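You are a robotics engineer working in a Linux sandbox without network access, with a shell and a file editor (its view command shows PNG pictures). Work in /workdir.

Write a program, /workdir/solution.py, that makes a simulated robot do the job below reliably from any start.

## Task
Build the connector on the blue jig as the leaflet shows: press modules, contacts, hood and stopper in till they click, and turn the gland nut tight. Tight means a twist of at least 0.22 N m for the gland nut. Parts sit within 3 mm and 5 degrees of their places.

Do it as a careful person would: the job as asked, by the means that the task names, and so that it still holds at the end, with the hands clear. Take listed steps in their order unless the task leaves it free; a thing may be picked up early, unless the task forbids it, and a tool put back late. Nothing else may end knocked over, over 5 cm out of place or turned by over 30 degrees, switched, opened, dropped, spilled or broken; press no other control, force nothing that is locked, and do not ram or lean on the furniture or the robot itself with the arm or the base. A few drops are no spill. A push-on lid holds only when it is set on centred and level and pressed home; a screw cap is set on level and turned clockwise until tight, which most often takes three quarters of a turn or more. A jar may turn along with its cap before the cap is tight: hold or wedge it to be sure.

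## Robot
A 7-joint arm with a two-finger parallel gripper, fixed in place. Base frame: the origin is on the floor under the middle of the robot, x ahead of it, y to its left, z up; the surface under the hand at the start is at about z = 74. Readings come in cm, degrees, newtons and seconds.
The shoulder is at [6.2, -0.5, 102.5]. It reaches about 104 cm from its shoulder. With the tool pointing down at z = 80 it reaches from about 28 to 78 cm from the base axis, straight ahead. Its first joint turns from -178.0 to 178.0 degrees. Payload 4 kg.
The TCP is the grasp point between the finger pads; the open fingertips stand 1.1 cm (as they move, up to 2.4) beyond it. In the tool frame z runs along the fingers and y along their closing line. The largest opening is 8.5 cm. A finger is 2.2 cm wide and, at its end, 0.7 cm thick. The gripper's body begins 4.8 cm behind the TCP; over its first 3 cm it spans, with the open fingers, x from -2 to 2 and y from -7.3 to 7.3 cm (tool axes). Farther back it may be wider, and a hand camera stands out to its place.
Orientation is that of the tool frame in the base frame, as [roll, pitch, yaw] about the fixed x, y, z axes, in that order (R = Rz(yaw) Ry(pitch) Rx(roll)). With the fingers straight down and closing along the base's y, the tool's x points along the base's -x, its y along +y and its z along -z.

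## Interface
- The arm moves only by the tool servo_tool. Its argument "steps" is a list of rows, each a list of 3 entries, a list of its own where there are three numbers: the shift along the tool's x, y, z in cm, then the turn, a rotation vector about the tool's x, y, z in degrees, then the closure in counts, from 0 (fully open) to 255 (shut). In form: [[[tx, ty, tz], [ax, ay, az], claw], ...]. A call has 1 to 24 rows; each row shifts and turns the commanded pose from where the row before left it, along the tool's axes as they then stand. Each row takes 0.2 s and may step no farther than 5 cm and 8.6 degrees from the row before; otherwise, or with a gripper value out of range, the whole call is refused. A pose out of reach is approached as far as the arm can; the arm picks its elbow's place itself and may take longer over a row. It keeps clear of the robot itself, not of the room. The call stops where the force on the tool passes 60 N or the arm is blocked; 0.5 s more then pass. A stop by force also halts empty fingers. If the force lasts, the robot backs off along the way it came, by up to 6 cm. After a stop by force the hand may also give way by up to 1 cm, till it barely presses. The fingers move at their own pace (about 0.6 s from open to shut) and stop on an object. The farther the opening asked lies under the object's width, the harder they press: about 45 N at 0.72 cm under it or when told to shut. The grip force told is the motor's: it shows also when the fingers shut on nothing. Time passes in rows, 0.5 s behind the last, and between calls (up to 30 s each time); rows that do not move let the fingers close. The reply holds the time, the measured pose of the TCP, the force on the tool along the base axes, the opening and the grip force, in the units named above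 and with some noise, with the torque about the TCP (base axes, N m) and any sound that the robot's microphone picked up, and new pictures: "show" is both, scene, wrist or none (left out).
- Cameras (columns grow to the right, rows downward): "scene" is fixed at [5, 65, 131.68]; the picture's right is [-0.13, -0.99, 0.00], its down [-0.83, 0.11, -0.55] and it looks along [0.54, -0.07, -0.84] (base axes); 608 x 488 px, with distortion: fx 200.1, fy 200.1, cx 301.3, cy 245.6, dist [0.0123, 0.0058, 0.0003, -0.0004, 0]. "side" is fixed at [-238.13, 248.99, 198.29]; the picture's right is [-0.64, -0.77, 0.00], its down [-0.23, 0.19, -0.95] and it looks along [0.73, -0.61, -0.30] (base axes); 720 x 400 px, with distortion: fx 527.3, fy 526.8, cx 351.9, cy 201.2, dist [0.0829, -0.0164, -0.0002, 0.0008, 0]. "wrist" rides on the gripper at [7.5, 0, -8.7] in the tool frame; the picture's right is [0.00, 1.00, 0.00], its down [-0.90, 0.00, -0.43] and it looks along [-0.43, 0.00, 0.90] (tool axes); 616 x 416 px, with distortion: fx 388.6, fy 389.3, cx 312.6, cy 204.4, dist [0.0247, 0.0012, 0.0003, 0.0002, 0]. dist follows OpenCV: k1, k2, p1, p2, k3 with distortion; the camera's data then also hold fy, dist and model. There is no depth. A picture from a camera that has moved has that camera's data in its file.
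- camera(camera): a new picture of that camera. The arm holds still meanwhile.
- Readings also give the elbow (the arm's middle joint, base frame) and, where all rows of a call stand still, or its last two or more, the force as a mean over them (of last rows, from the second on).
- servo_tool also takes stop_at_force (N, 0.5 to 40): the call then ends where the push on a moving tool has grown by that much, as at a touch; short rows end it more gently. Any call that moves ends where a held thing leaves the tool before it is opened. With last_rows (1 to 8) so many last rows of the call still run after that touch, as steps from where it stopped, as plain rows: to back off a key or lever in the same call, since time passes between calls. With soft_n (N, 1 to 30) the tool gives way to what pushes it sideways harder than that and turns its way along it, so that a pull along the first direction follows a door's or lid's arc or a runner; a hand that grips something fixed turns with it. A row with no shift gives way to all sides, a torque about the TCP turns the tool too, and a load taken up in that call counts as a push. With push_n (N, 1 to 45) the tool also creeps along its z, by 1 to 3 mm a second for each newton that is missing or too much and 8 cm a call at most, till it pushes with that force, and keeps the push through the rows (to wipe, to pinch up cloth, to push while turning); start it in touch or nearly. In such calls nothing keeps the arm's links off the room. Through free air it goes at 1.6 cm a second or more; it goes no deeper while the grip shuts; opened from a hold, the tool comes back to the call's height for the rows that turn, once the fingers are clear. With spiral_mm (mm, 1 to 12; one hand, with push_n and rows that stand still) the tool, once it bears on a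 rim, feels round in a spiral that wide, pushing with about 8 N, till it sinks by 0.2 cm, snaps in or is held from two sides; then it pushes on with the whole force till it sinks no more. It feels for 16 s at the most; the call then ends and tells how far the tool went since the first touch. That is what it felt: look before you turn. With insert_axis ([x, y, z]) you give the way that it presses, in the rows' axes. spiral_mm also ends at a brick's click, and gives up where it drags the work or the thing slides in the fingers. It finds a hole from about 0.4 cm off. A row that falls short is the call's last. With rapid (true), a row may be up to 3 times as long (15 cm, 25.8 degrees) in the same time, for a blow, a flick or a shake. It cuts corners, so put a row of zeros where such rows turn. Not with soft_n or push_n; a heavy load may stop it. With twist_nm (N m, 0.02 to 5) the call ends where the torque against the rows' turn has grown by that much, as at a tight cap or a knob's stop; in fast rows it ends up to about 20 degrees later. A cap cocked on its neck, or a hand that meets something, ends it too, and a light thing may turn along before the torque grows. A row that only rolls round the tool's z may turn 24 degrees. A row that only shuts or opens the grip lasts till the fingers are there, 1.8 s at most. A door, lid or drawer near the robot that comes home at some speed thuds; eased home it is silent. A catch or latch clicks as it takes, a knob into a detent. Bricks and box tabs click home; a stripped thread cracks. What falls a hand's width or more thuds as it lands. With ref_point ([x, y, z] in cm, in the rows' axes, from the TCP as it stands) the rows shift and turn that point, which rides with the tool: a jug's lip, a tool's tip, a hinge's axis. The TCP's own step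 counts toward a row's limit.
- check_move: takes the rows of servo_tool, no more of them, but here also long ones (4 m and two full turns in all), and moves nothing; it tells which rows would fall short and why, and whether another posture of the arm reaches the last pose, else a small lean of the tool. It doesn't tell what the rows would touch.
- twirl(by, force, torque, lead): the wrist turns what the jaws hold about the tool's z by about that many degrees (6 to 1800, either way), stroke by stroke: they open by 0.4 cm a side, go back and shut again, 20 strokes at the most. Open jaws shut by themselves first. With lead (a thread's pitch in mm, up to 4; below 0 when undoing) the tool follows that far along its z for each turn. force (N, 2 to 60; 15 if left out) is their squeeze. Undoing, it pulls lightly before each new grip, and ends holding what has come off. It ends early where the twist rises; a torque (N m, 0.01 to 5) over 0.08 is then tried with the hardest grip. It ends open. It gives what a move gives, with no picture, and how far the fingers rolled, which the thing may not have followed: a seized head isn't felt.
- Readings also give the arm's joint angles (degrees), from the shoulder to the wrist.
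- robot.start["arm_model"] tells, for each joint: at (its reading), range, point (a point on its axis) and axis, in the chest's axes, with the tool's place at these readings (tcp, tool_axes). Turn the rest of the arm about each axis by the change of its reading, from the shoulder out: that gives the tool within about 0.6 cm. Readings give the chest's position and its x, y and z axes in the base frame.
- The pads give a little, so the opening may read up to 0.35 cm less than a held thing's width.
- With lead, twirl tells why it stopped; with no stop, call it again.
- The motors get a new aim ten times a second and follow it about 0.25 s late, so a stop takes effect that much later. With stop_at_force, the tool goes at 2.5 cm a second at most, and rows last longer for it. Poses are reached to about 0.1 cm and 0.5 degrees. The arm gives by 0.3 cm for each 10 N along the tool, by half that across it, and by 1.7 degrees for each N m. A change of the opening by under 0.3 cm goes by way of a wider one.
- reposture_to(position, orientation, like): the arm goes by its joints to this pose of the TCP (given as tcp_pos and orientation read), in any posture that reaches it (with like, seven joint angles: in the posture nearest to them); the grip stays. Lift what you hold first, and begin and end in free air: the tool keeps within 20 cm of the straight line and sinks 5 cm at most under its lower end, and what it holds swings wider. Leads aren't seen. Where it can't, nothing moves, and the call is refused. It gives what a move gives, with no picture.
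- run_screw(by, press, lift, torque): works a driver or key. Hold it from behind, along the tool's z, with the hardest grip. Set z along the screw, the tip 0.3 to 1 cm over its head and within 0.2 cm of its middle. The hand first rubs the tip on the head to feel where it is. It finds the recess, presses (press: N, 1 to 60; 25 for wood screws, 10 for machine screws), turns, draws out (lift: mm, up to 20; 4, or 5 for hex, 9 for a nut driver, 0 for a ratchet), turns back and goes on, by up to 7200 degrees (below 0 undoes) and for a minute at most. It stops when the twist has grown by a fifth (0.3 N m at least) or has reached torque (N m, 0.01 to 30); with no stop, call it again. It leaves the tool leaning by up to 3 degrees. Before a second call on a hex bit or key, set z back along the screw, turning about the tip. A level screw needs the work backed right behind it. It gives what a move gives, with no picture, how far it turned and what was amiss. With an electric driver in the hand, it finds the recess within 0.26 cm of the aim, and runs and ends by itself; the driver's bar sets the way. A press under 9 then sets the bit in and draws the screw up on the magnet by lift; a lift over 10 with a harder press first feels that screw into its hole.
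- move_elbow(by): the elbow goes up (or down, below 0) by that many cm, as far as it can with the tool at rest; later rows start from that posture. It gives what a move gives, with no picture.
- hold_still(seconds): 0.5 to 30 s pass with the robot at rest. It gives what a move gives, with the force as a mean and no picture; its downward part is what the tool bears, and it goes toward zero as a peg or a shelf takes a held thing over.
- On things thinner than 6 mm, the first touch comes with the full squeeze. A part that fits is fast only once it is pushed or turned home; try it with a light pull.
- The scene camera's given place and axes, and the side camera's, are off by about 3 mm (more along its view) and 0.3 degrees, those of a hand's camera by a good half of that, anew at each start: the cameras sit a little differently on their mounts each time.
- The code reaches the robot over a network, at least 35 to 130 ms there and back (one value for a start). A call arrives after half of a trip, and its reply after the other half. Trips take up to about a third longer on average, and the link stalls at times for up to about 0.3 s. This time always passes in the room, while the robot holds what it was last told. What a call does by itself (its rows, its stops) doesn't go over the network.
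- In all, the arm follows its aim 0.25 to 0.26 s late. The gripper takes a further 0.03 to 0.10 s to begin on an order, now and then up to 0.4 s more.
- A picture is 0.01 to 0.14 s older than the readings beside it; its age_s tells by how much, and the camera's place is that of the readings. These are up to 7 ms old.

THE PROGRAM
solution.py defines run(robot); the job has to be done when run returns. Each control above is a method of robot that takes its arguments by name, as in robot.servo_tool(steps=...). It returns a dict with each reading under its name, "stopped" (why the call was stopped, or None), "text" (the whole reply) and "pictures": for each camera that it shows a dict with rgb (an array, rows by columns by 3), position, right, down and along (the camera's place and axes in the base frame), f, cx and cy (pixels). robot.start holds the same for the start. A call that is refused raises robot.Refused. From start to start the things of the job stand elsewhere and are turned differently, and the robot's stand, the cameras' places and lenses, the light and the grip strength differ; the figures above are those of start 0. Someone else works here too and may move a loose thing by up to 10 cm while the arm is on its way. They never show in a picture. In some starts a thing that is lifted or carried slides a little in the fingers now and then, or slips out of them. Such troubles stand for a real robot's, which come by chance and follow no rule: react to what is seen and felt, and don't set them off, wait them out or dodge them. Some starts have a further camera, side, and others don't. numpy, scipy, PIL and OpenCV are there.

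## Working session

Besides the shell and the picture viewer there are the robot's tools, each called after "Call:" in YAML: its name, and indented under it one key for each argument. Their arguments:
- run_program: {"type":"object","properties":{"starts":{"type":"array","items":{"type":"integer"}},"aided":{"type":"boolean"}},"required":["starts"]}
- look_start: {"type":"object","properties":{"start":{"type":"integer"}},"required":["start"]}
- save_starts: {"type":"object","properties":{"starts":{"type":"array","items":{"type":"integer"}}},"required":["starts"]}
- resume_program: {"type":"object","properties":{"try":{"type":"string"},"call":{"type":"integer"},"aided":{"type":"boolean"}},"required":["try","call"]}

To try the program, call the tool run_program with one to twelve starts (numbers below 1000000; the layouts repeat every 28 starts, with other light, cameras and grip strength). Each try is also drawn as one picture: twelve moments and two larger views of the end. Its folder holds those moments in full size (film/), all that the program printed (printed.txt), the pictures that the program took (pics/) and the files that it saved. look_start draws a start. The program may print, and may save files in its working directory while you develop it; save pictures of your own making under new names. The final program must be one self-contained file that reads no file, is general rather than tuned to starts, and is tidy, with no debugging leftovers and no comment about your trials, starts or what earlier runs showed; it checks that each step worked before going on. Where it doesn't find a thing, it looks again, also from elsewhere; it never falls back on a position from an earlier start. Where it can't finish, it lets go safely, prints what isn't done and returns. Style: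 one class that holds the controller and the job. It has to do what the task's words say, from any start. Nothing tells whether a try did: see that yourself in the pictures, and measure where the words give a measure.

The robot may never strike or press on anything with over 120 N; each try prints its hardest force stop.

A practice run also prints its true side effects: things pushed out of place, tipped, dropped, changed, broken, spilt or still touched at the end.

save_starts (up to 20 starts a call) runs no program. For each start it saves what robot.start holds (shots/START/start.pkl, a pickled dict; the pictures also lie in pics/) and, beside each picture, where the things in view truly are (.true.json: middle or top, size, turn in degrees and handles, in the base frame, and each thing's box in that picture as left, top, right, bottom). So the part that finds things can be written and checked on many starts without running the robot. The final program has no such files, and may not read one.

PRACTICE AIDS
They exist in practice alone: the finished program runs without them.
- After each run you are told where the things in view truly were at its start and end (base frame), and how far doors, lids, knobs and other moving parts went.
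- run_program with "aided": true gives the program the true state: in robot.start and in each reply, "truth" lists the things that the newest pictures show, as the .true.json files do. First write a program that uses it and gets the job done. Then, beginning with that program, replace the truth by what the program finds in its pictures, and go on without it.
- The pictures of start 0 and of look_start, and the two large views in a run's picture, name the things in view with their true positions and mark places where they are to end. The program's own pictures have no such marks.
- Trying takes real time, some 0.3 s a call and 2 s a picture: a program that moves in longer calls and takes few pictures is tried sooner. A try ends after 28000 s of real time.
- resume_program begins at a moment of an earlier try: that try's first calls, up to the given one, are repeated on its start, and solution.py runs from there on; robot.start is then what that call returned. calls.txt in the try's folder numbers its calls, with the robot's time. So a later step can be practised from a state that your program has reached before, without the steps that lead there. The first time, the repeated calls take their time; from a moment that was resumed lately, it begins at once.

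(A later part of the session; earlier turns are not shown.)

```bash
cd /workdir && ls && cat build.sh && wc -l src/*.py && cat dev_p.py
```

```text
base.py
build.sh
dev.py
dev_a.py
dev_d.py
dev_h.py
dev_id.py
dev_n.py
dev_p.py
dev_probe.py
dev_survey.py
e1.py
e2.py
e3.py
e4.py
e5.py
e6.py
e7.py
ed.py
kin.py
last.py
lib.py
mont.py
off.py
pics
resume.txt
runs
shots
show.py
solution.py
src
src_028
src_029
start0
t1.py
t10.py
t11.py
t12.py
t13.py
t14.py
t15.py
t16.py
t17.py
t18.py
t19.py
t2.py
t20.py
t21.py
t22.py
t23.py
t24.py
t25.py
t26.py
t27.py
t28.py
t29.py
t3.py
t30.py
t31.py
t32.py
t33.py
t34.py
t4.py
t5.py
t6.py
t7.py
t8.py
t9.py
tmp
tr.sh
vis0.py
x0.py
#!/bin/bash
# build.sh [dev tail file]
cd /workdir; cat src/p0_head.py src/p1_see.py src/p2_move.py $(ls src/p3_job.py 2>/dev/null) > lib.py; cat lib.py $1 > solution.py
  329 src/p0_head.py
  445 src/p1_see.py
  252 src/p2_move.py
  655 src/p3_job.py
 1681 total
CAP=800
PLAN={0:([0],{'housing':[('tilt',70,0,0)]}),
 1:([0],{'housing':[('tilt',-70,0,0)]}),
 6:([0,1,2,3],{}),
 13:([0,1,2,4],{'blue':[('seat',.5,1)]}),
 21:([0,1,2,6],{'orange':[('seat',0,0)],'contact':[('seat',0,0)]}),
 19:([0,2,6],{'contact':[('hover',0,2,6)]}),
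 20:([0,2,3,6,7,8],{'contact':[0,0,('seat',.6,.3)]}),
 14:([0,1,2,3,4],{'gasket':[('seat',.8,.8)],'white':[('seat',.7,.7)],'blue':[('seat',0,5)]}),
 12:([0,1,14,15],{'hood':[('seat',.5,.7)],'grommet':[('seat',.6,.6)]}),
 17:([0,1,14,15,16],{'grommet':[('seat',0,0)],'nut':[('seat',1.2,.5)]}),
 8:([0,14,15,17],{'grommet':[('seat',1,2)],'stopper':[('seat',1,1)]}),
 16:([0,2,6],{'contact':[('tilt',0,30,0)]}),
}
```

```bash
cd /workdir && cat src/p0_head.py
```

```text
"""Builds the modular connector on its jig, as the leaflet shows.

All seeing is done with the wrist camera: parts are found by colour and outline and then fitted to the
edges in the pictures. Lengths are in cm, angles in degrees, poses are 4 x 4 matrices in the base frame.
"""
from collections import namedtuple
from itertools import permutations, product
from types import SimpleNamespace

import cv2
import numpy as np
from scipy.spatial.transform import Rotation

# A prism is an upright rounded rectangle: middle x, y, half sizes a, b, corner radius, foot and top.
Prism = namedtuple("Prism", "x y a b r z0 z1")
# An outline is what a prism draws in a picture. side: 1 for a body, -1 for an opening in one.
# dark: 1 where the prism is darker than what is round it, -1 where lighter. bevel: radius of its edges.
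Outline = namedtuple("Outline", "prism side dark bevel", defaults=(1, 0, 0.0))
# A kind of thing: colour, solids, outlines, spots that show the colour, heights over the table at which
# it may stand, the turn after which it looks the same (0: round), and the grid on which it is sought.
Kind = namedtuple("Kind", "colour solids outlines spots levels period step")
# A way to hold a part: its width there, the lowest the fingertips may be on it, the tool's turns about it,
# the most that the tool may lean, the place on the part, and how far the pads may be rolled off its faces.
Hold = namedtuple("Hold", "width low yaws lean at rolls", defaults=(180, (0, 0), (0, 10, -10, 18, -18)))
# How a part goes in: its holds (the best first) when it stands and when it lies askew; how far over its
# seat it may first touch, and from how far over it it stands by itself; whether it clicks; its turns on the seat.
Fitting = namedtuple("Fitting", "holds side_holds mouth stands clicks yaws")


def box(a, b, z0, z1, x=0.0, y=0.0, r=0.0):
    return Prism(x, y, a, b, r, z0, z1)


def disc(r, z0, z1, x=0.0, y=0.0):
    return Prism(x, y, r, r, r, z0, z1)


def grid(xs, ys, z):
    return np.array([(x, y, z) for x in xs for y in ys], float)


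def ring(r, z):
    turns = np.arange(8) * np.pi / 4
    return np.c_[r * np.cos(turns), r * np.sin(turns), np.full(8, z)]


def module(colour):
    holes = [Outline(disc(0.32, 4.55, 4.55, y=y), dark=1) for y in (-HOLE_Y, HOLE_Y)]
    return Kind(colour, [box(1.42, 1.82, 0, 4.6)], [Outline(box(1.42, 1.82, 0, 4.6), bevel=0.04)] + holes,
                grid((-1, 1), (-1.4, -0.5, 0.5, 1.4), 4.6), (BLOCK_TOP, 0), 180, 0.2)


BLOCK_TOP, RAIL_TOP, JIG_TOP = 2.7, 2.2, 1.4
PIN_X, CELL_PITCH, HOLE_Y, CONTACT_PITCH = 8.1, 3.09, 0.9, 5.2
COLOURS = ("orange", "white", "blue", "green")
KINDS = {
    "jig": Kind("blue",
                [box(10, 4.5, 0, 1.4), box(6, 0.47, 1.4, 1.7, y=-3.87),
                 disc(0.4, 1.4, 2.8, -PIN_X), disc(0.4, 1.4, 2.8, PIN_X)],
                [Outline(box(10, 4.5, 0, 1.4), bevel=0.1), Outline(box(6, 0.47, 1.7, 1.7, y=-3.87))],
                np.r_[grid((-9, -5, -2, 2, 5, 9), (3.7,), 1.4), grid((-9, -7.5, 7.5, 9), (-3.7, -2.2, 2.2), 1.4)],
                (0,), 360, 0.4),
    "housing": Kind("grey",
                    [box(6.9, 2.7, 0, 2.4, r=0.6), box(6.48, 2.18, 2.4, 3.8), box(9.3, 1.3, 0, 0.5)],
                    [Outline(box(6.19, 1.86, 3.75, 3.75), dark=1),
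                     Outline(box(6.9, 2.7, 0, 2.4, r=0.6), bevel=0.1), Outline(box(9.3, 1.3, 0, 0.5))]
                    + [Outline(disc(0.44, 0.5, 0.5, x)) for x in (-PIN_X, PIN_X)],
                    grid((-6, -3, 0, 3, 6), (-2, 2), 3.8), (RAIL_TOP, 0, 0.7, JIG_TOP), 180, 0.3),
    "gasket": Kind("black",
                   [box(7, 0.28, 0, 0.7, y=y) for y in (-2.52, 2.52)]
                   + [box(0.25, 2.8, 0, 0.7, x) for x in (-6.77, 6.77)],
                   [Outline(box(7.03, 2.81, 0, 0.7, r=0.7), dark=1, bevel=0.15),
                    Outline(box(6.53, 2.25, 0, 0.7, r=0.2), side=-1, dark=-1, bevel=0.15)],
                   np.r_[grid((-6, -3, 0, 3, 6), (-2.53, 2.53), 0.6), grid((-6.78, 6.78), (-1, 1), 0.6)],
                   (RAIL_TOP, 0), 180, 0.25),
    "hood": Kind("grey", [box(6.9, 2.65, 0, 6.3, r=0.6), disc(1.25, 6.3, 8.05)],
                 [Outline(box(6.9, 2.65, 0, 6.3, r=0.6), bevel=0.3), Outline(disc(0.89, 8.0, 8.0), dark=1),
                  Outline(disc(1.25, 6.3, 8.05))],
                 grid((-6, -4.5, -3, 3, 4.5, 6), (-2, 0, 2), 6.3), (RAIL_TOP, 0, 0.7), 180, 0.35),
    "contact": Kind("gold", [disc(0.5, 2.2, 4.4), disc(0.27, 0, 2.2)],
                    [Outline(disc(0.5, 2.2, 4.4), bevel=0.08), Outline(disc(0.335, 4.4, 4.4), dark=1),
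                     Outline(disc(0.27, 0, 2.2))],
                    np.r_[ring(0.43, 4.38), ring(0.5, 3.8), ring(0.5, 3.0)], (BLOCK_TOP - 2.2,), 0, 0.12),
    "grommet": Kind("black", [disc(0.85, 0, 2.7)], [Outline(disc(0.85, 0, 2.7), dark=1, bevel=0.08)],
                    ring(0.6, 2.7), (BLOCK_TOP, 0), 0, 0.15),
    "nut": Kind("grey", [disc(1.65, 0, 2.6)],
                [Outline(disc(1.62, 0, 2.6), bevel=0.1), Outline(disc(0.5, 2.52, 2.52), dark=1)],
                ring(1.1, 2.6), (BLOCK_TOP, 0), 0, 0.15),
    "stopper": Kind("red", [disc(0.88, 1.55, 2.6), disc(0.39, 0, 1.55)],
                    [Outline(disc(0.88, 1.55, 2.6), bevel=0.1), Outline(disc(0.39, 0, 1.55))],
                    ring(0.3, 2.6), (0, BLOCK_TOP - 1.55, BLOCK_TOP), 0, 0.15),
    "block": Kind("wood", [box(10.5, 10.5, 0, BLOCK_TOP)], [Outline(box(10.5, 10.5, 0, BLOCK_TOP), bevel=0.1)],
                  grid((-9.5, -5, 0, 5, 9.5), (-9.5, -5, 0, 5, 9.5), BLOCK_TOP), (0,), 90, 0.5),
    "rest": Kind("wood", [box(10.5, 11.8, 0, 1)] + [box(0.6, 11.8, 1, RAIL_TOP, x) for x in (-4, 4)],
                 [Outline(box(10.5, 11.8, 0, 1), bevel=0.05)],
                 grid((-9.8, -5, 0, 5, 9.8), (-11, -4.3, 4.3, 11), 1), (0,), 180, 0.5),
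    **{colour: module(colour) for colour in COLOURS},
}
# The leaflet's own frame lies in its sheet, with the origin in the middle of the bottom edge.
SHEET_WIDTH, SHEET_HEIGHT, SHEET_SLOPE = 42.0, 29.7, 59.4
KINDS["leaflet"] = Kind("paper", [box(SHEET_WIDTH / 2, 1.9, -min(1.73 * y + 1.5, 23 - 0.58 * y), 0, y=y)
                                  for y in np.linspace(1.9, SHEET_HEIGHT - 1.9, 8)],
                        [Outline(box(SHEET_WIDTH / 2, SHEET_HEIGHT / 2, 0, 0, y=SHEET_HEIGHT / 2), dark=-1)],
                        grid(np.linspace(-19.5, 19.5, 8), (0.4, 5, 11, 17, 23, 28.5), 0), (1.0,), 360, 0.8)

MODULE_SPOTS = ((13.5, 23.7), (14.5, 23.3), (15.5, 22.9), (16.5, 22.5))  # in the leaflet's fourth picture

ENDS, SIDES, ROUND = (0, 180), (90, 270), range(0, 360, 15)
LEANS, MOST_SLANT = (0, 8, -8, 16, -16, 24, -24, 31, -31, 38), 56
GASKET_PINCHES = [Hold(0.65, 0.35, ENDS, 30, at, range(-70, 71, 10)) for at in product((0, -4, 4), (-2.52, 2.52))]
FITTINGS = {
    "housing": Fitting([Hold(5.4, 0.6, ENDS), Hold(0.15, 1.1, SIDES, 8), Hold(4.36, 2.55, ENDS)],
                       [Hold(0.15, 2.45, SIDES, 50)], 1.4, 0.3, False, (0,)),
    "gasket": Fitting([Hold(5.62, -0.7, ENDS), Hold(5.62, 0.2, ENDS)], [Hold(5.62, 0.0, ENDS), *GASKET_PINCHES],
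                      1.4, 0.8, False, ENDS),
    "contact": Fitting([Hold(1.0, 2.45, ROUND), Hold(1.0, 3.2, ROUND)], [Hold(1.0, 1.85, ROUND)],
                       2.2, 1.0, True, ROUND),
    "hood": Fitting([Hold(5.3, 3.0, ENDS), Hold(5.3, 4.2, ENDS), Hold(2.5, 6.5, ROUND)], [Hold(2.5, 6.5, ROUND)],
                    2.1, 0.3, True, ENDS),
    "grommet": Fitting([Hold(1.7, 0.9, ROUND), Hold(1.7, 1.8, ROUND)], [Hold(1.7, 0.8, ROUND)],
                       1.6, 0.95, False, ROUND),
    "nut": Fitting([Hold(3.45, 0.4, ROUND)], [Hold(3.45, 0.3, ROUND)], 1.6, 0.25, False, ROUND),
    "stopper": Fitting([Hold(1.8, 1.1, ROUND), Hold(1.8, 1.7, ROUND)], [Hold(1.8, 0.85, ROUND)],
                       1.55, 0.8, True, ROUND),
    **{colour: Fitting([Hold(3.64, 2.2, ENDS), Hold(2.84, 2.8, SIDES), Hold(3.64, 3.4, ENDS)],
                       [Hold(3.64, 2.4, ENDS), Hold(2.84, 2.6, SIDES)], 3.2, 2.1, True, ENDS) for colour in COLOURS},
}
LIFT = 3.5
NUT_TRAVEL, NUT_TWIST = 0.6, 0.3  # down its thread, and in N m

# Colours as ranges of hue, saturation, and brightness next to the table's.
SHADES = {
    "yellow": ((40, 75), (0.22, 0.6), (0, 9)), "table": ((41, 60), (0.28, 0.55), (0, 9)),
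    "wood": ((18, 40), (0.28, 0.6), (0.25, 9)), "orange": ((10, 32), (0.58, 1), (0.4, 9)),
    "gold": ((24, 45), (0.54, 1), (0.2, 9)),
    "red": ((-20, 12), (0.5, 1), (0.3, 9)), "green": ((105, 170), (0.3, 1), (0.2, 9)),
    "blue": ((205, 250), (0.33, 1), (0.2, 9)), "grey": ((-999, 999), (0, 0.3), (0.38, 9)),
    "white": ((-999, 999), (0, 0.2), (0.7, 9)), "paper": ((-999, 999), (0, 0.2), (0.6, 9)),
    "black": ((-999, 999), (0, 0.45), (0, 0.45)),
}
ALIKE = {"grey": ("grey", "white"), "white": ("grey", "white")}
GOLD_SHARE = 0.7  # the rest of a contact glints
TABLE_TINT = np.array([1.0, 0.926, 0.61])


def shift(x=0.0, y=0.0, z=0.0):
    pose = np.eye(4)
    pose[:3, 3] = x, y, z
    return pose


def turn(x=0.0, y=0.0, z=0.0):
    """The pose that turns by a rotation vector."""
    pose = np.eye(4)
    pose[:3, :3] = cv2.Rodrigues(np.radians([x, y, z]))[0]
    return pose


def turn_of(pose):
    return Rotation.from_matrix(pose[:3, :3]).as_rotvec(degrees=True)


def nudge(six):
    return shift(*six[:3]) @ turn(*six[3:])


def carry(pose, points):
    return points @ pose[:3, :3].T + pose[:3, 3]


def heading(vector):
    return np.degrees(np.arctan2(vector[1], vector[0]))


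def wrap(angle, period=360):
    return (angle + period / 2) % period - period / 2


def unit(vectors):
    return vectors / np.maximum(np.linalg.norm(vectors, axis=-1, keepdims=True), 1e-9)


def apart(a, b):
    return np.linalg.norm(a[:3, 3] - b[:3, 3])


def distance(prism, points):
    """Signed distance of points, given in the prism's frame, from its surface."""
    u = np.abs(points[..., 0] - prism.x) - prism.a + prism.r
    v = np.abs(points[..., 1] - prism.y) - prism.b + prism.r
    flat = np.hypot(np.maximum(u, 0), np.maximum(v, 0)) + np.minimum(np.maximum(u, v), 0) - prism.r
    high = np.maximum(prism.z0 - points[..., 2], points[..., 2] - prism.z1)
    return np.hypot(np.maximum(flat, 0), np.maximum(high, 0)) + np.minimum(np.maximum(flat, high), 0)


def corners(prism):
    return np.array(list(product((prism.x - prism.a, prism.x + prism.a), (prism.y - prism.b, prism.y + prism.b),
                                 (prism.z0, prism.z1))))


def hull(prism):
    """Points that span a prism."""
    if prism.a != prism.r:
        return corners(prism)
    rim = border(prism, 0.3)[0]
    return np.r_[rim + (0, 0, prism.z0), rim + (0, 0, prism.z1)]


def border(prism, gap):
    """Points round a prism, about gap apart and at height 0, with their outward normals."""
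    a, b, r = prism.a - prism.r, prism.b - prism.r, prism.r
    if a + b < 1e-6:
        turns = np.linspace(0, 2 * np.pi, int(np.clip(9 * r / gap, 12, 28)), endpoint=False)
        normals = np.c_[np.cos(turns), np.sin(turns), 0 * turns]
        return r * normals + (prism.x, prism.y, 0), normals
    points, normals = [], []
    for sign in (-1, 1):
        for half, across, (i, j) in ((a, prism.b, (0, 1)), (b, prism.a, (1, 0))):
            count = int(np.clip(2 * half / gap, 3, 22))
            side, normal = np.zeros((2, count, 3))
            side[:, i] = ((np.arange(count) + 0.5) * 2 / count - 1) * half
            side[:, j], normal[:, j] = sign * across, sign
            points.append(side)
            normals.append(normal)
    return np.concatenate(points) + (prism.x, prism.y, 0), np.concatenate(normals)


def top(kind):
    return max(prism.z1 for prism in kind.solids)


def is_big(kind):
    return kind.spots.max() > 5


def is_upright(pose):
    return pose[2, 2] > 0.87


def flanks(kind):
    """Points on the sides of a kind."""
    return np.concatenate([border(prism, 1.5)[0] + (0, 0, prism.z0 + part * (prism.z1 - prism.z0))
                           for prism in kind.solids for part in (0.2, 0.8)])


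def skin(kind):
    """Points along the upper and lower edges of a kind."""
    return np.concatenate([border(prism, 1.0)[0] + (0, 0, z) for prism in kind.solids for z in (prism.z0, prism.z1)])


def toppled(kind):
    """The pose in which a kind lies on its long side, and the kind of boxes that it then looks like from above."""
    pose = turn(x=90) @ shift(z=-top(kind) / 2)
    pose[2, 3] = -carry(pose, skin(kind))[:, 2].min()
    boxes = []
    for prism in kind.solids:
        points = carry(pose, corners(prism))
        middle, half = points.mean(0), np.ptp(points, axis=0) / 2
        boxes.append(box(*half[:2], 0, middle[2] + half[2] - 0.7 * prism.r, *middle[:2]))
    spots = [grid(np.linspace(-0.5, 0.5, 3) * p.a + p.x, np.linspace(-0.6, 0.6, 3) * p.b + p.y, p.z1) for p in boxes]
    return pose, kind._replace(outlines=[Outline(p) for p in boxes], spots=np.concatenate(spots), period=360)


def attitudes(kind):
    """Poses of a kind, turned every way about its middle."""
    return [turn(z=bearing) @ turn(y=tilt) @ turn(z=spin) @ shift(z=-top(kind) / 2)
            for tilt in range(0, 181, 18)
            for bearing in np.linspace(0, 360, 1 + int(19.9 * np.sin(np.radians(tilt))), endpoint=False)
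            for spin in np.arange(0, kind.period or 1, 22.5)]


def joined(kind, part, seat):
    """A kind with a part added at a seat."""
    def moved(prism):
        return prism._replace(x=prism.x + seat[0], y=prism.y + seat[1], z0=prism.z0 + seat[2], z1=prism.z1 + seat[2])
    return kind._replace(solids=kind.solids + [moved(prism) for prism in part.solids],
                         outlines=kind.outlines + [o._replace(prism=moved(o.prism)) for o in part.outlines])


def sort_of(name):
    return name.split()[0]


def fingertip(opening):
    """How far the fingertips stand beyond the TCP."""
    return np.sqrt(5.715 ** 2 - (opening / 2 - 0.6) ** 2) - 3.32


inverse = np.linalg.inv
UP = np.array([0, 0, 1.0])
DOWN = np.diag([1.0, -1, -1, 1])
CAMERA = shift(7.5, 0, -8.7) @ turn(y=-25.46) @ turn(z=90)
MAST_AZIMUTH = 84.0  # farther left, a raised arm meets the robot's own mast


class Trouble(Exception):
    """A step did not work out."""


class Defeat(Exception):
    """A step did not work out, try as the robot might."""


class ConnectorBuilder:
    """The controller and the job."""

    def __init__(self, robot):
        self.robot = robot
        self.arm = robot.start["arm_model"]
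        self.chest = shift(*robot.start["chest position"])
        self.chest[:3, :3] = np.array(robot.start["chest axes"]).T
        self.shoulder = carry(self.chest, np.array(self.arm["point"][0]))
        self.mount = CAMERA
        self.balance = np.ones(3)
        self.table_z = 74.0
        self.table = None
        self.room = []
        self.things = {}
        self.kinds = dict(KINDS)
        self.fitted = []  # the parts that are home, with their seats
        self.astray = set()  # parts that may have fallen
        self.misses = []  # holds that did not work
        self.second_look = False  # whether the part last taken up may yet be taken to stand in its place
        self.turns = 0  # how often the housing was turned round
        self.held = None
        self.claw = 0
        self.clicked = False
        self.take(robot.start)
```

```bash
cd /workdir && cat src/p1_see.py
```

```text
    # ---------------------------------------------------------------- pictures

    def snap(self):
        """A picture from the wrist, with what is needed to measure in it."""
        picture = self.robot.camera(camera="wrist")["pictures"]["wrist"]
        return self.view_of(picture)

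    def view_of(self, picture):
        view = SimpleNamespace(picture=picture, tool=self.tool, opening=self.reading["grip_width"], shades={},
                               image=cv2.GaussianBlur(picture["rgb"].astype(np.float32), (0, 0), 0.6))
        view.past_fingers = self.free_mask(view, [(view.tool, self.fingers(view.opening, 0.12))])
        view.free = view.past_fingers
        if self.held:
            view.free = view.free & self.free_mask(view, [(view.tool @ self.held.grip, self.held.kind.solids)])
        on_table = self.shade(view, "yellow", 1.0)
        grey = view.image[..., 0]
        view.level = np.median(grey[on_table]) if on_table.mean() > 0.03 else np.percentile(grey[view.free], 75)
        view.shades = {}
        return view

    @staticmethod
    def fingers(opening, pad=0.0):
        """The fingers and their links as prisms in the tool frame."""
        tip, half = fingertip(opening), opening / 2
        parts = ((1.1, 0, 0.75, 0, 3.8), (0.9, 0.5, 1.35, 0.6, 3.8), (1.4, 0.2, 2.1, 3.2, 4.6),
                 (1.95, 0.1, 3.2, 4.0, 7.5))
        return [box(a + pad, (outer - inner) / 2 + pad, tip - high - pad, tip - low + pad,
                    y=sign * (half + (outer + inner) / 2))
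                for sign in (-1, 1) for a, inner, outer, low, high in parts]

    def eye(self, view):
        return view.tool @ self.mount

    def project(self, view, points, eye=None):
        picture = view.picture
        local = carry(inverse(self.eye(view) if eye is None else eye), points)
        depth = np.maximum(local[..., 2], 0.5)
        x, y = np.clip(local[..., 0] / depth, -3, 3), np.clip(local[..., 1] / depth, -3, 3)
        k1, k2, p1, p2 = picture.get("dist", np.zeros(4))[:4]
        r2 = x * x + y * y
        scale = 1 + (k1 + k2 * np.minimum(r2, 1.5)) * np.minimum(r2, 1.5)
        u = x * scale + 2 * p1 * x * y + p2 * (r2 + 2 * x * x)
        v = y * scale + p1 * (r2 + 2 * y * y) + 2 * p2 * x * y
        return np.stack([picture["f"] * u + picture["cx"], picture.get("fy", picture["f"]) * v + picture["cy"]], -1)

    def free_mask(self, view, bodies):
        """The pixels that these bodies, given as (pose, prisms), leave free."""
        mask = np.ones(view.picture["rgb"].shape[:2], np.uint8)
        for pose, prisms in bodies:
            for prism in prisms:
                pixels = self.project(view, carry(pose, hull(prism)))
                cv2.fillConvexPoly(mask, cv2.convexHull(np.round(pixels).astype(np.int32)), 0)
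        return cv2.erode(mask, np.ones((5, 5)), borderValue=0) > 0

    def shade(self, view, colour, level=None):
        """The pixels of a colour."""
        if colour not in view.shades:
            smooth = cv2.GaussianBlur(view.image, (0, 0), 0.6)
            hue, saturation, value = cv2.split(cv2.cvtColor((smooth * self.balance).astype(np.float32),
                                                            cv2.COLOR_RGB2HSV))
            channels = (np.where(hue > 320, hue - 360, hue), saturation, value / (level or view.level))
            ranges = SHADES[colour][:2] if level else SHADES[colour]
            inside = [(channel >= low) & (channel <= high) for channel, (low, high) in zip(channels, ranges)]
            view.shades[colour] = np.all(inside, axis=0) & view.past_fingers
        return view.shades[colour]

    @staticmethod
    def lookup(image, pixels):
        """The nearest pixels' values; zero outside the picture's margin for masks."""
        columns = np.clip(np.rint(pixels[..., 0]).astype(int), 0, image.shape[1] - 1)
        rows = np.clip(np.rint(pixels[..., 1]).astype(int), 0, image.shape[0] - 1)
        return image[rows, columns]

    # ---------------------------------------------------------------- fitting

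    def bodies(self, without=()):
        return [(thing.pose, thing.kind.solids) for name, thing in self.things.items() if name not in without]

    @staticmethod
    def gap(bodies, points, reach=6.0):
        """The distance of each point from the nearest body, up to reach."""
        least = np.full(points.shape[:-1], reach)
        flat = points.reshape(-1, 3)
        for pose, prisms in bodies:
            local = carry(inverse(pose), flat)
            low, high = local.min(0) - reach, local.max(0) + reach
            for p in prisms:
                if (p.x + p.a > low[0] and p.x - p.a < high[0] and p.y + p.b > low[1] and p.y - p.b < high[1]
                        and p.z1 > low[2] and p.z0 < high[2]):
                    least = np.minimum(least, distance(p, local).reshape(least.shape))
        return least

    def in_sight(self, view, points, bodies, mask):
        rays = unit(self.eye(view)[:3, 3] - points)
        steps = np.r_[0.12, np.arange(0.3, 4, 0.3), np.arange(4, 10, 0.6), 11, 13, 16, 20]
        steps = steps[steps < np.linalg.norm(self.eye(view)[:3, 3] - points, axis=1).min()]
        hidden = self.gap(bodies, points[:, None] + steps[:, None] * rays[:, None], 0.1).min(1) < -0.04
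        return ~hidden & self.lookup(mask, self.project(view, points))

    def contour(self, view, kind, pose):
        """What of a thing's outlines faces the camera: points, tangents, outward normals, dark side."""
        eye = carry(inverse(pose), self.eye(view)[:3, 3])
        rows = []
        for prism, side, dark, bevel in kind.outlines:
            rim, normals = border(prism, 0.5)
            normals = normals * side
            near = np.sum((eye - rim) * normals, 1) > 0
            for end, z, rounding in ((1, prism.z1, bevel), (-1, prism.z0, 0)):
                points = rim - rounding * normals + (z - rounding) * UP
                tangents = np.cross(UP, normals)
                outward = unit(np.cross(tangents, eye - points))
                outward *= np.sign(np.sum(outward * (normals + end * UP), 1))[:, None]
                edge = np.c_[points + rounding * outward, tangents, outward, np.full(len(rim), dark * side)]
                rows.append(edge[near != (end * (eye[2] - z) > 0)])
            toward = (eye - (prism.x, prism.y, 0)) * (1, 1, 0)
            if side > 0 and prism.z1 - prism.z0 > 1 and near.any():
                for sign in (-1, 1):
                    edge = np.zeros(3)
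                    for _ in range(3):
                        normal = sign * unit(np.cross(UP, toward - edge))
                        edge = np.sign(normal) * (prism.a - prism.r, prism.b - prism.r, 0) + prism.r * normal
                    for z in np.arange(prism.z0 + 0.3, prism.z1 - 0.2 - bevel, 0.4):
                        rows.append(np.r_[edge + (prism.x, prism.y, z), UP, normal, dark][None])
        rows = np.concatenate(rows)
        return carry(pose, rows[:, :3]), rows[:, 3:6] @ pose[:3, :3].T, rows[:, 6:9] @ pose[:3, :3].T, rows[:, 9]

    def edges(self, view, parts, others, span, mask):
        """Seeks the edges of parts, given as (kind, pose), within span pixels of where they are expected."""
        points, tangents, outward, dark = map(np.concatenate, zip(*(self.contour(view, *part) for part in parts)))
        bodies = others + [(pose, kind.solids) for kind, pose in parts]
        seen = (self.in_sight(view, points + 0.06 * outward, bodies, mask)
                & self.in_sight(view, points - 0.1 * outward, others, mask))
        share = seen.mean()
        if not seen.any():
            return None
        points, tangents, outward, dark = points[seen], tangents[seen], outward[seen], dark[seen]
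        pixels = self.project(view, points)
        along = unit(self.project(view, points + 0.01 * tangents) - pixels)
        across = along[:, ::-1] * (1, -1)
        across *= np.sign(np.sum(across * (self.project(view, points + 0.01 * outward) - pixels), 1))[:, None]
        offsets = np.arange(-span - 1, span + 1.01, 0.25)
        profile = 0
        for slide in (-1, 0, 1):
            at = ((pixels + slide * along)[:, None] + offsets[:, None] * across[:, None]).astype(np.float32)
            profile = profile + cv2.remap(view.image, at[..., 0], at[..., 1], cv2.INTER_LINEAR,
                                          borderMode=cv2.BORDER_REPLICATE) / 3
        change = (profile[:, 6:] - profile[:, :-6]) * 180 / view.level
        offsets = offsets[3:-3]
        strength = np.where(dark[:, None] == 0, np.linalg.norm(change, axis=2), dark[:, None] * change.sum(2) / 1.73)
        left, middle, right = strength[:, :-2], strength[:, 1:-1], strength[:, 2:]
        peaks = np.where((middle >= left) & (middle >= right) & (middle > 5), middle, 0)
        best = np.argmax(np.sqrt(peaks) * np.exp(-0.5 * (offsets[1:-1] / span) ** 2), 1)
        pick = np.arange(len(best)), best
        bend = np.minimum(left[pick] - 2 * middle[pick] + right[pick], -1e-6)
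        offset = offsets[1:-1][best] + 0.25 * np.clip((left[pick] - right[pick]) / (2 * bend), -1, 1)
        return SimpleNamespace(view=view, points=points, across=across, found=pixels + offset[:, None] * across,
                               weight=np.minimum(peaks[pick] / 20, 1), offset=offset, share=share)

    def fit(self, views, parts, spread, others, spans=(8, 5, 3, 2), tolerance=0.08, in_hand=False, mount_spread=None,
            frame=None):
        """Moves parts, given as (kind, pose), as one body onto the edges in the views.

        spread: how far the body may be off in each of the six directions of frame (by default the first
        part's pose). With mount_spread, the camera's place on the hand is corrected too.
        Returns the motion, the share of the visible outline that matches, and its count of points and its share.
        """
        frame = parts[0][1] if frame is None else frame
        spread = np.r_[spread, np.zeros(6) if mount_spread is None else mount_spread]
        free = np.nonzero(spread)[0]
        state, mount = np.zeros(12), self.mount
        slack = {id(view): max(1.0, tolerance * self.scale(view, frame)) for view in views}

        def motion(values):
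            return frame @ nudge(values[:6]) @ inverse(frame)

        def misses(values, back):
            return np.concatenate([np.sum(e.across * (self.project(
                e.view, carry(motion(values) @ back, e.points), e.view.tool @ mount @ nudge(values[6:])) - e.found), 1)
                for e in found])

        for span in (*spans, None):
            moved = [(kind, motion(state) @ pose) for kind, pose in parts]
            found = [self.edges(view, moved, others, span or round(slack[id(view)]) + 1.5,
                                view.past_fingers if in_hand else view.free) for view in views]
            found = [e for e in found if e]
            if not found:
                return SimpleNamespace(motion=np.eye(4), match=0.0, count=0, share=0.0, change=state[:6])
            weight = np.concatenate([e.weight for e in found])
            back = inverse(motion(state))
            for _ in range(4 if span and len(free) else 0):
                miss = misses(state, back)
                slopes = np.stack([misses(state + 0.01 * np.eye(12)[i], back) - miss for i in free], 1) * 100
                trust = weight / (1 + (miss / max(0.5, span / 4)) ** 2)
                prior = 1 / spread[free] ** 2
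                state[free] -= np.linalg.solve(slopes.T @ (trust[:, None] * slopes) + np.diag(prior),
                                               slopes.T @ (trust * miss) + prior * state[free])
            self.mount = mount @ nudge(state[6:])
        close = np.concatenate([np.abs(e.offset) < slack[id(e.view)] for e in found])
        return SimpleNamespace(motion=motion(state), match=np.mean(close * np.minimum(2 * weight, 1)), count=len(close),
                               share=max(e.share for e in found), change=state[:6])

    def scale(self, view, pose):
        """Pixels per cm at a pose."""
        return view.picture["f"] / apart(self.eye(view), pose)

    def colour_share(self, views, kind, pose, others):
        """The share of a thing's visible spots that have its colour."""
        spots = carry(pose, kind.spots if is_upright(pose) or kind.colour == "paper" else flanks(kind))
        hits = [self.lookup(self.shade(view, kind.colour), self.project(view, spots))
                [self.in_sight(view, spots, others + [(pose, kind.solids)], view.free)] for view in views]
        hits = np.concatenate(hits)
        return min(hits.mean() / (GOLD_SHARE if kind.colour == "gold" else 1), 1) if len(hits) else 0.0

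    # ---------------------------------------------------------------- finding

    def flattened(self, views, masks, kind, points):
        """Maps over a level grid of points: in how many views each is in sight, has the kind's colour,
        and lies on an edge, the last for four directions."""
        maps = np.zeros((6, *points.shape[:2]), np.float32)
        for view, mask in zip(views, masks):
            pixels = self.project(view, points).astype(np.float32)
            seen = cv2.remap(np.uint8(mask), pixels, None, cv2.INTER_NEAREST)
            if seen.any():
                flat = cv2.remap(view.image, pixels, None, cv2.INTER_LINEAR) / np.float32(0.25 * view.level)
                maps[0] += seen
                maps[1] += seen * cv2.remap(np.uint8(self.shade(view, kind.colour)), pixels, None, cv2.INTER_NEAREST)
                for k, way in enumerate(np.array([(1, 0), (1, 1), (0, 1), (-1, 1)])):
                    change = np.roll(flat, way, (0, 1)) - np.roll(flat, -way, (0, 1))
                    maps[2 + k] += seen * np.minimum(np.sqrt(np.einsum("ijk,ijk->ij", change, change)), 1)
        return maps

    def guesses(self, views, masks, kind, turns, low, high, count):
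        """The best few poses for a kind, by its colour and top outlines, between two corners on the table."""
        rims = [(*border(o.prism, 1.5), o.prism.z1) for o in kind.outlines[:5]
                if o.prism.z1 >= kind.spots[0, 2] - 1.5]
        rim = np.concatenate([points + (0, 0, z) for points, _, z in rims])
        normals = np.concatenate([normals for _, normals, _ in rims])
        margin = int(np.linalg.norm(np.r_[rim, kind.spots][:, :2], axis=1).max() / kind.step) + 2
        rows, columns = np.maximum((high - low)[:2] // kind.step, 1).astype(int)
        cells = np.mgrid[-margin:rows + margin, -margin:columns + margin, 0:1][..., 0].transpose(1, 2, 0)
        layers = {}

        def share(points, channels):
            hits, tries = np.zeros((2, rows, columns), np.float32)
            for (i, j), z, channel in zip(np.rint(points[:, :2] / kind.step).astype(int) + margin,
                                          points[:, 2].round(1), channels):
                if z not in layers:
                    sheet = carry(self.table, low + cells * kind.step + z * UP)
                    layers[z] = self.flattened(views, masks, kind, sheet)
                tries += layers[z][0, i:i + rows, j:j + columns]
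                hits += layers[z][channel, i:i + rows, j:j + columns]
            return hits / np.maximum(tries + 0.15 * len(points), 0.8 * len(points))

        score, which = np.zeros((rows, columns), np.float32), np.zeros((rows, columns), int)
        for index, pose in enumerate(turns):
            ways = np.rint(heading(pose[:3, :3] @ normals.T) / 45).astype(int) % 4
            new = share(carry(pose, kind.spots), [1] * len(kind.spots)) * share(carry(pose, rim), 2 + ways)
            which[new > score] = index
            score = np.maximum(score, new)
        best = []
        while len(best) < count and score.max() > 0.08:
            i, j = np.unravel_index(score.argmax(), score.shape)
            best.append((score[i, j], self.table @ shift(*low + np.array([i, j, 0]) * kind.step) @ turns[which[i, j]]))
            score[max(i - 5, 0):i + 6, max(j - 5, 0):j + 6] = 0
        return best

    def floor(self, name, points, reach=0.0):
        """The height over the table of the highest stand within reach of each point."""
        heights = np.zeros(points.shape[:-1])
        for stand in {"block", "rest", "jig"} & set(self.things) - {name}:
            local = carry(inverse(self.things[stand].pose), points) * (1, 1, 0) + UP
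            for prism in self.things[stand].kind.solids:
                heights = np.maximum(heights, prism.z1 * (distance(prism._replace(z0=0, z1=2), local) < reach))
        return heights

    def known_parts(self, name):
        """All that is known but this thing, with the assembly part by part, as (kind, pose), the lowest first."""
        parts = [(other, thing.pose) for other, thing in self.things.items() if other != name]
        parts += [(other, self.things["jig"].pose @ shift(*seat)) for other, seat in self.fitted if name != "jig"]
        return sorted(((KINDS[sort_of(other)], pose) for other, pose in parts), key=lambda part: part[1][2, 3])

    def candidates(self, views, name, low, high, fallen):
        """Rough poses for a thing that rests level between two corners on the table, with their scores."""
        kind = self.kinds[sort_of(name)]
        alike = ("paper", *ALIKE.get(kind.colour, (kind.colour,)))
        rivals = [(pose, other.solids) for other, pose in self.known_parts(name)
                  if other.colour in alike or kind.colour == "wood"]
        masks = [view.free & self.free_mask(view, rivals) for view in views]
        lies = [(np.eye(4), kind, kind.levels)]
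        if fallen:
            area = carry(self.table, grid(*(np.arange(a, b, 1.0) for a, b in zip(low, high)), 0))
            levels, counts = np.unique(self.floor(name, area), return_counts=True)
            levels = {0, *levels[counts > 14]}
            lies = [(np.eye(4), kind, levels | set(kind.levels)), (*toppled(kind), levels)][:1 + (name != "gasket")]
        found = []
        for lie, look, levels in lies:
            step = np.degrees(1.5 * kind.step / np.linalg.norm(look.spots[:, :2], axis=1).max())
            turns = [turn(z=yaw) for yaw in np.arange(0, look.period or 1, step)]
            if name == "leaflet":
                turns = [turn(z=yaw) @ turn(x=SHEET_SLOPE) for yaw in range(-120, -59, 2)]
            for level in levels:
                for rough, pose in self.guesses(views, masks, look, turns, np.r_[low, level], np.r_[high, level], 3):
                    stands = abs(self.floor(name, pose[:3, 3], 3.5 * is_big(kind)) - level) < 0.8
                    found.append((rough * (1.0 if stands else 0.7), pose @ lie))
        return sorted(found, key=lambda guess: -guess[0])[:8 if fallen else 4]

    def evidence(self, view, name):
        """A map of a picture: 1 for a part's colour where nothing known accounts for it, below 0 for other colours."""
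        colour = KINDS[sort_of(name)].colour
        alike = np.zeros(view.free.shape)
        for other, pose in self.known_parts(name):
            alike[~self.free_mask(view, [(pose, other.solids)])] = other.colour in ("paper", *ALIKE.get(colour, (colour,)))
        return np.float32(view.free * np.where(self.shade(view, colour), 1 - alike, -0.4))

    def tumbled(self, views, name, low, high):
        """Rough poses for a small part that may lie any way on anything, by its silhouettes, with their scores."""
        kind, maps = KINDS[sort_of(name)], [self.evidence(view, name) for view in views]
        spans = [np.arange(a, b, 0.4) for a, b in zip((*low, 0.4), (*high, top(self.kinds["jig"]) + 7))]
        points = carry(self.table, np.stack(np.meshgrid(*spans), -1).reshape(-1, 3))
        middle, size = shift(*points.mean(0)), max(prism.a for prism in kind.solids)
        density = sum(self.lookup(cv2.GaussianBlur(shown, (0, 0), 0.5 * size * self.scale(view, middle)) * view.free,
                                  self.project(view, points)) for view, shown in zip(views, maps))
        points, density = points[density > 0.25], density[density > 0.25]
        if not len(points):
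            return []
        density[self.gap(self.room + self.bodies([name]), points) > 0.7 * top(kind)] = 0
        density[self.gap(self.room + self.bodies([name, "jig"]), points) < -0.3] = 0
        found = []
        for _ in range(4):
            if density.max() > 0:
                point = points[density.argmax()]
                found += self.silhouettes(views, maps, kind, point)
                density[np.linalg.norm(points - point, axis=1) < top(kind)] = 0
        return sorted(found, key=lambda guess: -guess[0])[:8]

    def silhouettes(self, views, maps, kind, point):
        """The few poses of a kind near a point whose silhouettes best cover the evidence, with their scores."""
        line = np.linspace(-0.4, 0.4, 13) * top(kind)
        places = point + np.concatenate([grid(line, line, z) for z in line])
        poses, hulls = attitudes(kind), [hull(prism) for prism in kind.solids]
        scores = np.zeros((len(poses), len(places)))
        for view, shown in zip(views, maps):
            middle, scale = self.project(view, point), self.scale(view, shift(*point))
            if self.lookup(view.free, middle):
                half = int(0.5 * scale * top(kind)) + 2
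                patch = cv2.getRectSubPix(shown, (8 * half, 8 * half), tuple(middle))
                patch = cv2.resize(patch, None, fx=0.5, fy=0.5, interpolation=cv2.INTER_AREA) / scale ** 2
                pixels = (self.project(view, places) - middle) / 2 + half
                for score, pose in zip(scores, poses):
                    shape = np.zeros((2 * half, 2 * half), np.float32)
                    for points in hulls:
                        drawn = (self.project(view, point + carry(pose, points)) - middle) / 2 + half - 0.5
                        cv2.fillConvexPoly(shape, cv2.convexHull(np.int32(16 * drawn)), 1, shift=4)
                    score += self.lookup(cv2.matchTemplate(np.float32(patch), shape, cv2.TM_CCORR), pixels)
        best = []
        for k in np.argsort(-scores.max(1)):
            pose = shift(*places[scores[k].argmax()]) @ poses[k]
            likeness = [np.abs(np.diag(pose[:3, :3].T @ other[:3, :3]))[0 if kind.period else 2:] for _, other in best]
            if len(best) < 4 and scores[k].max() > 0 and all(cosines.min() < 0.9 for cosines in likeness):
                best.append((scores[k].max(), pose))
        return best

    def find(self, views, name, around=None, radius=120.0, fallen=False):
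        """Seeks a thing in views, all over the table or round a point, and notes it down if it is there."""
        kind, others = self.kinds[sort_of(name)], self.bodies([name])
        middle = np.zeros(2) if around is None else carry(inverse(self.table), around)[:2]
        bounds = np.maximum(middle - radius, -self.table_size / 2), np.minimum(middle + radius, self.table_size / 2)
        guesses = self.candidates(views, name, *bounds, fallen and is_big(kind))
        if fallen and not is_big(kind):
            guesses = self.tumbled(views, name, *bounds) + [(0, pose) for _, pose in guesses[:2]]
        best = None
        for rough, pose in guesses:
            if best and rough < 0.6 * guesses[0][0] and best.score > (0.75 if fallen else 0.5):
                break
            near = self.showing(views, kind, pose)
            pose, match = (self.refine_fallen if fallen else self.refine)(near, name, pose, others)
            score = match * self.colour_share(near, kind, pose, others) if near else 0
            merit = score if fallen else score ** 2 * rough
            if score > 0.4 and (not best or merit > best.merit):
                best = SimpleNamespace(kind=kind, pose=pose, score=score, merit=merit)
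        if best:
            along = self.things[name].pose[:3, 0] if name in self.things else -self.table[:3, 1]
            if kind.period == 180 and best.pose[:3, 0] @ along < 0:
                best.pose = best.pose @ turn(z=180)
            self.things[name] = best
        return bool(best)

    def showing(self, views, kind, pose):
        """The views that take in a good part of a thing."""
        spots = carry(pose, kind.spots)
        return [view for view in views if self.lookup(view.free, self.project(view, spots)).mean() > 0.3]

    def refine(self, views, name, pose, others):
        """Fits a thing that stands level; housing and hood may also lean on something."""
        kind = self.kinds[sort_of(name)]
        spread = (1, 1, 0, 0, 0, 10 if kind.period or not is_upright(pose) else 0)
        spans, tolerance = ((8, 5, 3, 2), 0.1) if kind.step < 0.5 else ((13, 8, 5, 4), 0.5 * kind.step)
        result = self.fit(views, [(kind, pose)], spread, others, spans, tolerance, frame=shift(*pose[:3, 3]))
        if name in ("housing", "hood") and len(views) > 1:
            leaning = self.fit(views, [(kind, pose)], (1, 1, 1, 8, 8, 10), others, (13, 10, 8, 6, 4, 3, 2), tolerance)
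            if leaning.match > result.match + 0.04 and np.linalg.norm(leaning.change[3:5]) > 1.5:
                result = leaning
        return result.motion @ pose, result.match

    def laid_flat(self, kind, pose, others):
        """A pose tipped onto the part's nearest face, and moved up or down onto what is close under it."""
        up, middle = pose[2, :3], carry(pose, UP * top(kind) / 2)
        face = up * (np.abs(up) == np.abs(up).max()) if kind.period or abs(up[2]) > 0.7 else up * (1, 1, 0)
        axis = np.cross(pose[:3, :3] @ unit(face), UP)
        pose = shift(*middle) @ turn(*unit(axis) * np.degrees(np.arcsin(np.linalg.norm(axis)))) @ shift(*-middle) @ pose
        rises = np.arange(-1.2, 1.2, 0.04)
        clear = self.gap(self.room + others, carry(pose, skin(kind)) + rises[:, None, None] * UP).min(1) > 0
        return shift(z=rises[clear.argmax()]) @ pose if clear.argmax() else pose

    def refine_fallen(self, views, name, pose, others):
        """Fits a part that may lie flat or lean on something, either end up. It has to rest on something."""
        kind = self.kinds[sort_of(name)]
        to_middle, points = shift(z=top(kind) / 2), np.r_[skin(kind), flanks(kind)]

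        def settle(start, spread=(1, 1, 1, 15, 15, 15), spans=(13, 10, 8, 5, 3, 2)):
            result = self.fit(views, [(kind, start)], spread, others, spans, 0.1, frame=start @ to_middle)
            result.pose = result.motion @ start
            return result

        def likelihood(fitted):
            floats = self.gap(self.room + others, carry(fitted, points)).min() > 0.4
            inner = carry(fitted, points[points[:, 2] > (0.7 * top(kind) if fitted[2, 2] > 0.98 else -1)])
            hollow = ["jig"] * (not is_big(kind) and len(self.fitted) > 0)
            sunk = self.gap(self.room + self.bodies([name, *hollow]), inner).min() < -0.4
            return 0.55 if floats or sunk else 1.0

        fits = [self.refine(views, name, pose if is_big(kind) else self.laid_flat(kind, pose, others), others)]
        across, middle = unit(np.cross(UP, pose[:3, 2]) + 0.01 * pose[:3, 0]), (pose @ to_middle)[:3, 3]
        for tilt in (0, 25, -25)[:(len(views) > 1) * (3 if is_big(kind) else 1)]:
            start = shift(*middle) @ turn(*tilt * across) @ shift(*-middle) @ pose
            start[2, 3] += carry(pose, points)[:, 2].min() - carry(start, points)[:, 2].min()
            result = settle(start)
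            fits.append((result.pose, result.match - 0.06))
        pose, match = max(fits, key=lambda fit: fit[1] * likelihood(fit[0]))
        if len(views) > 1 and name != "gasket":
            ends = [settle(start, (0.2, 0.2, 0.2, 1, 1, 1), (4, 3, 2))
                    for start in (pose, pose @ to_middle @ turn(x=180) @ inverse(to_middle))]
            if ends[1].count * (ends[1].match - 0.35) > ends[0].count * (ends[0].match - 0.35):
                pose, match = ends[1].pose, ends[1].match - 0.04
        return pose, match * likelihood(pose)
```

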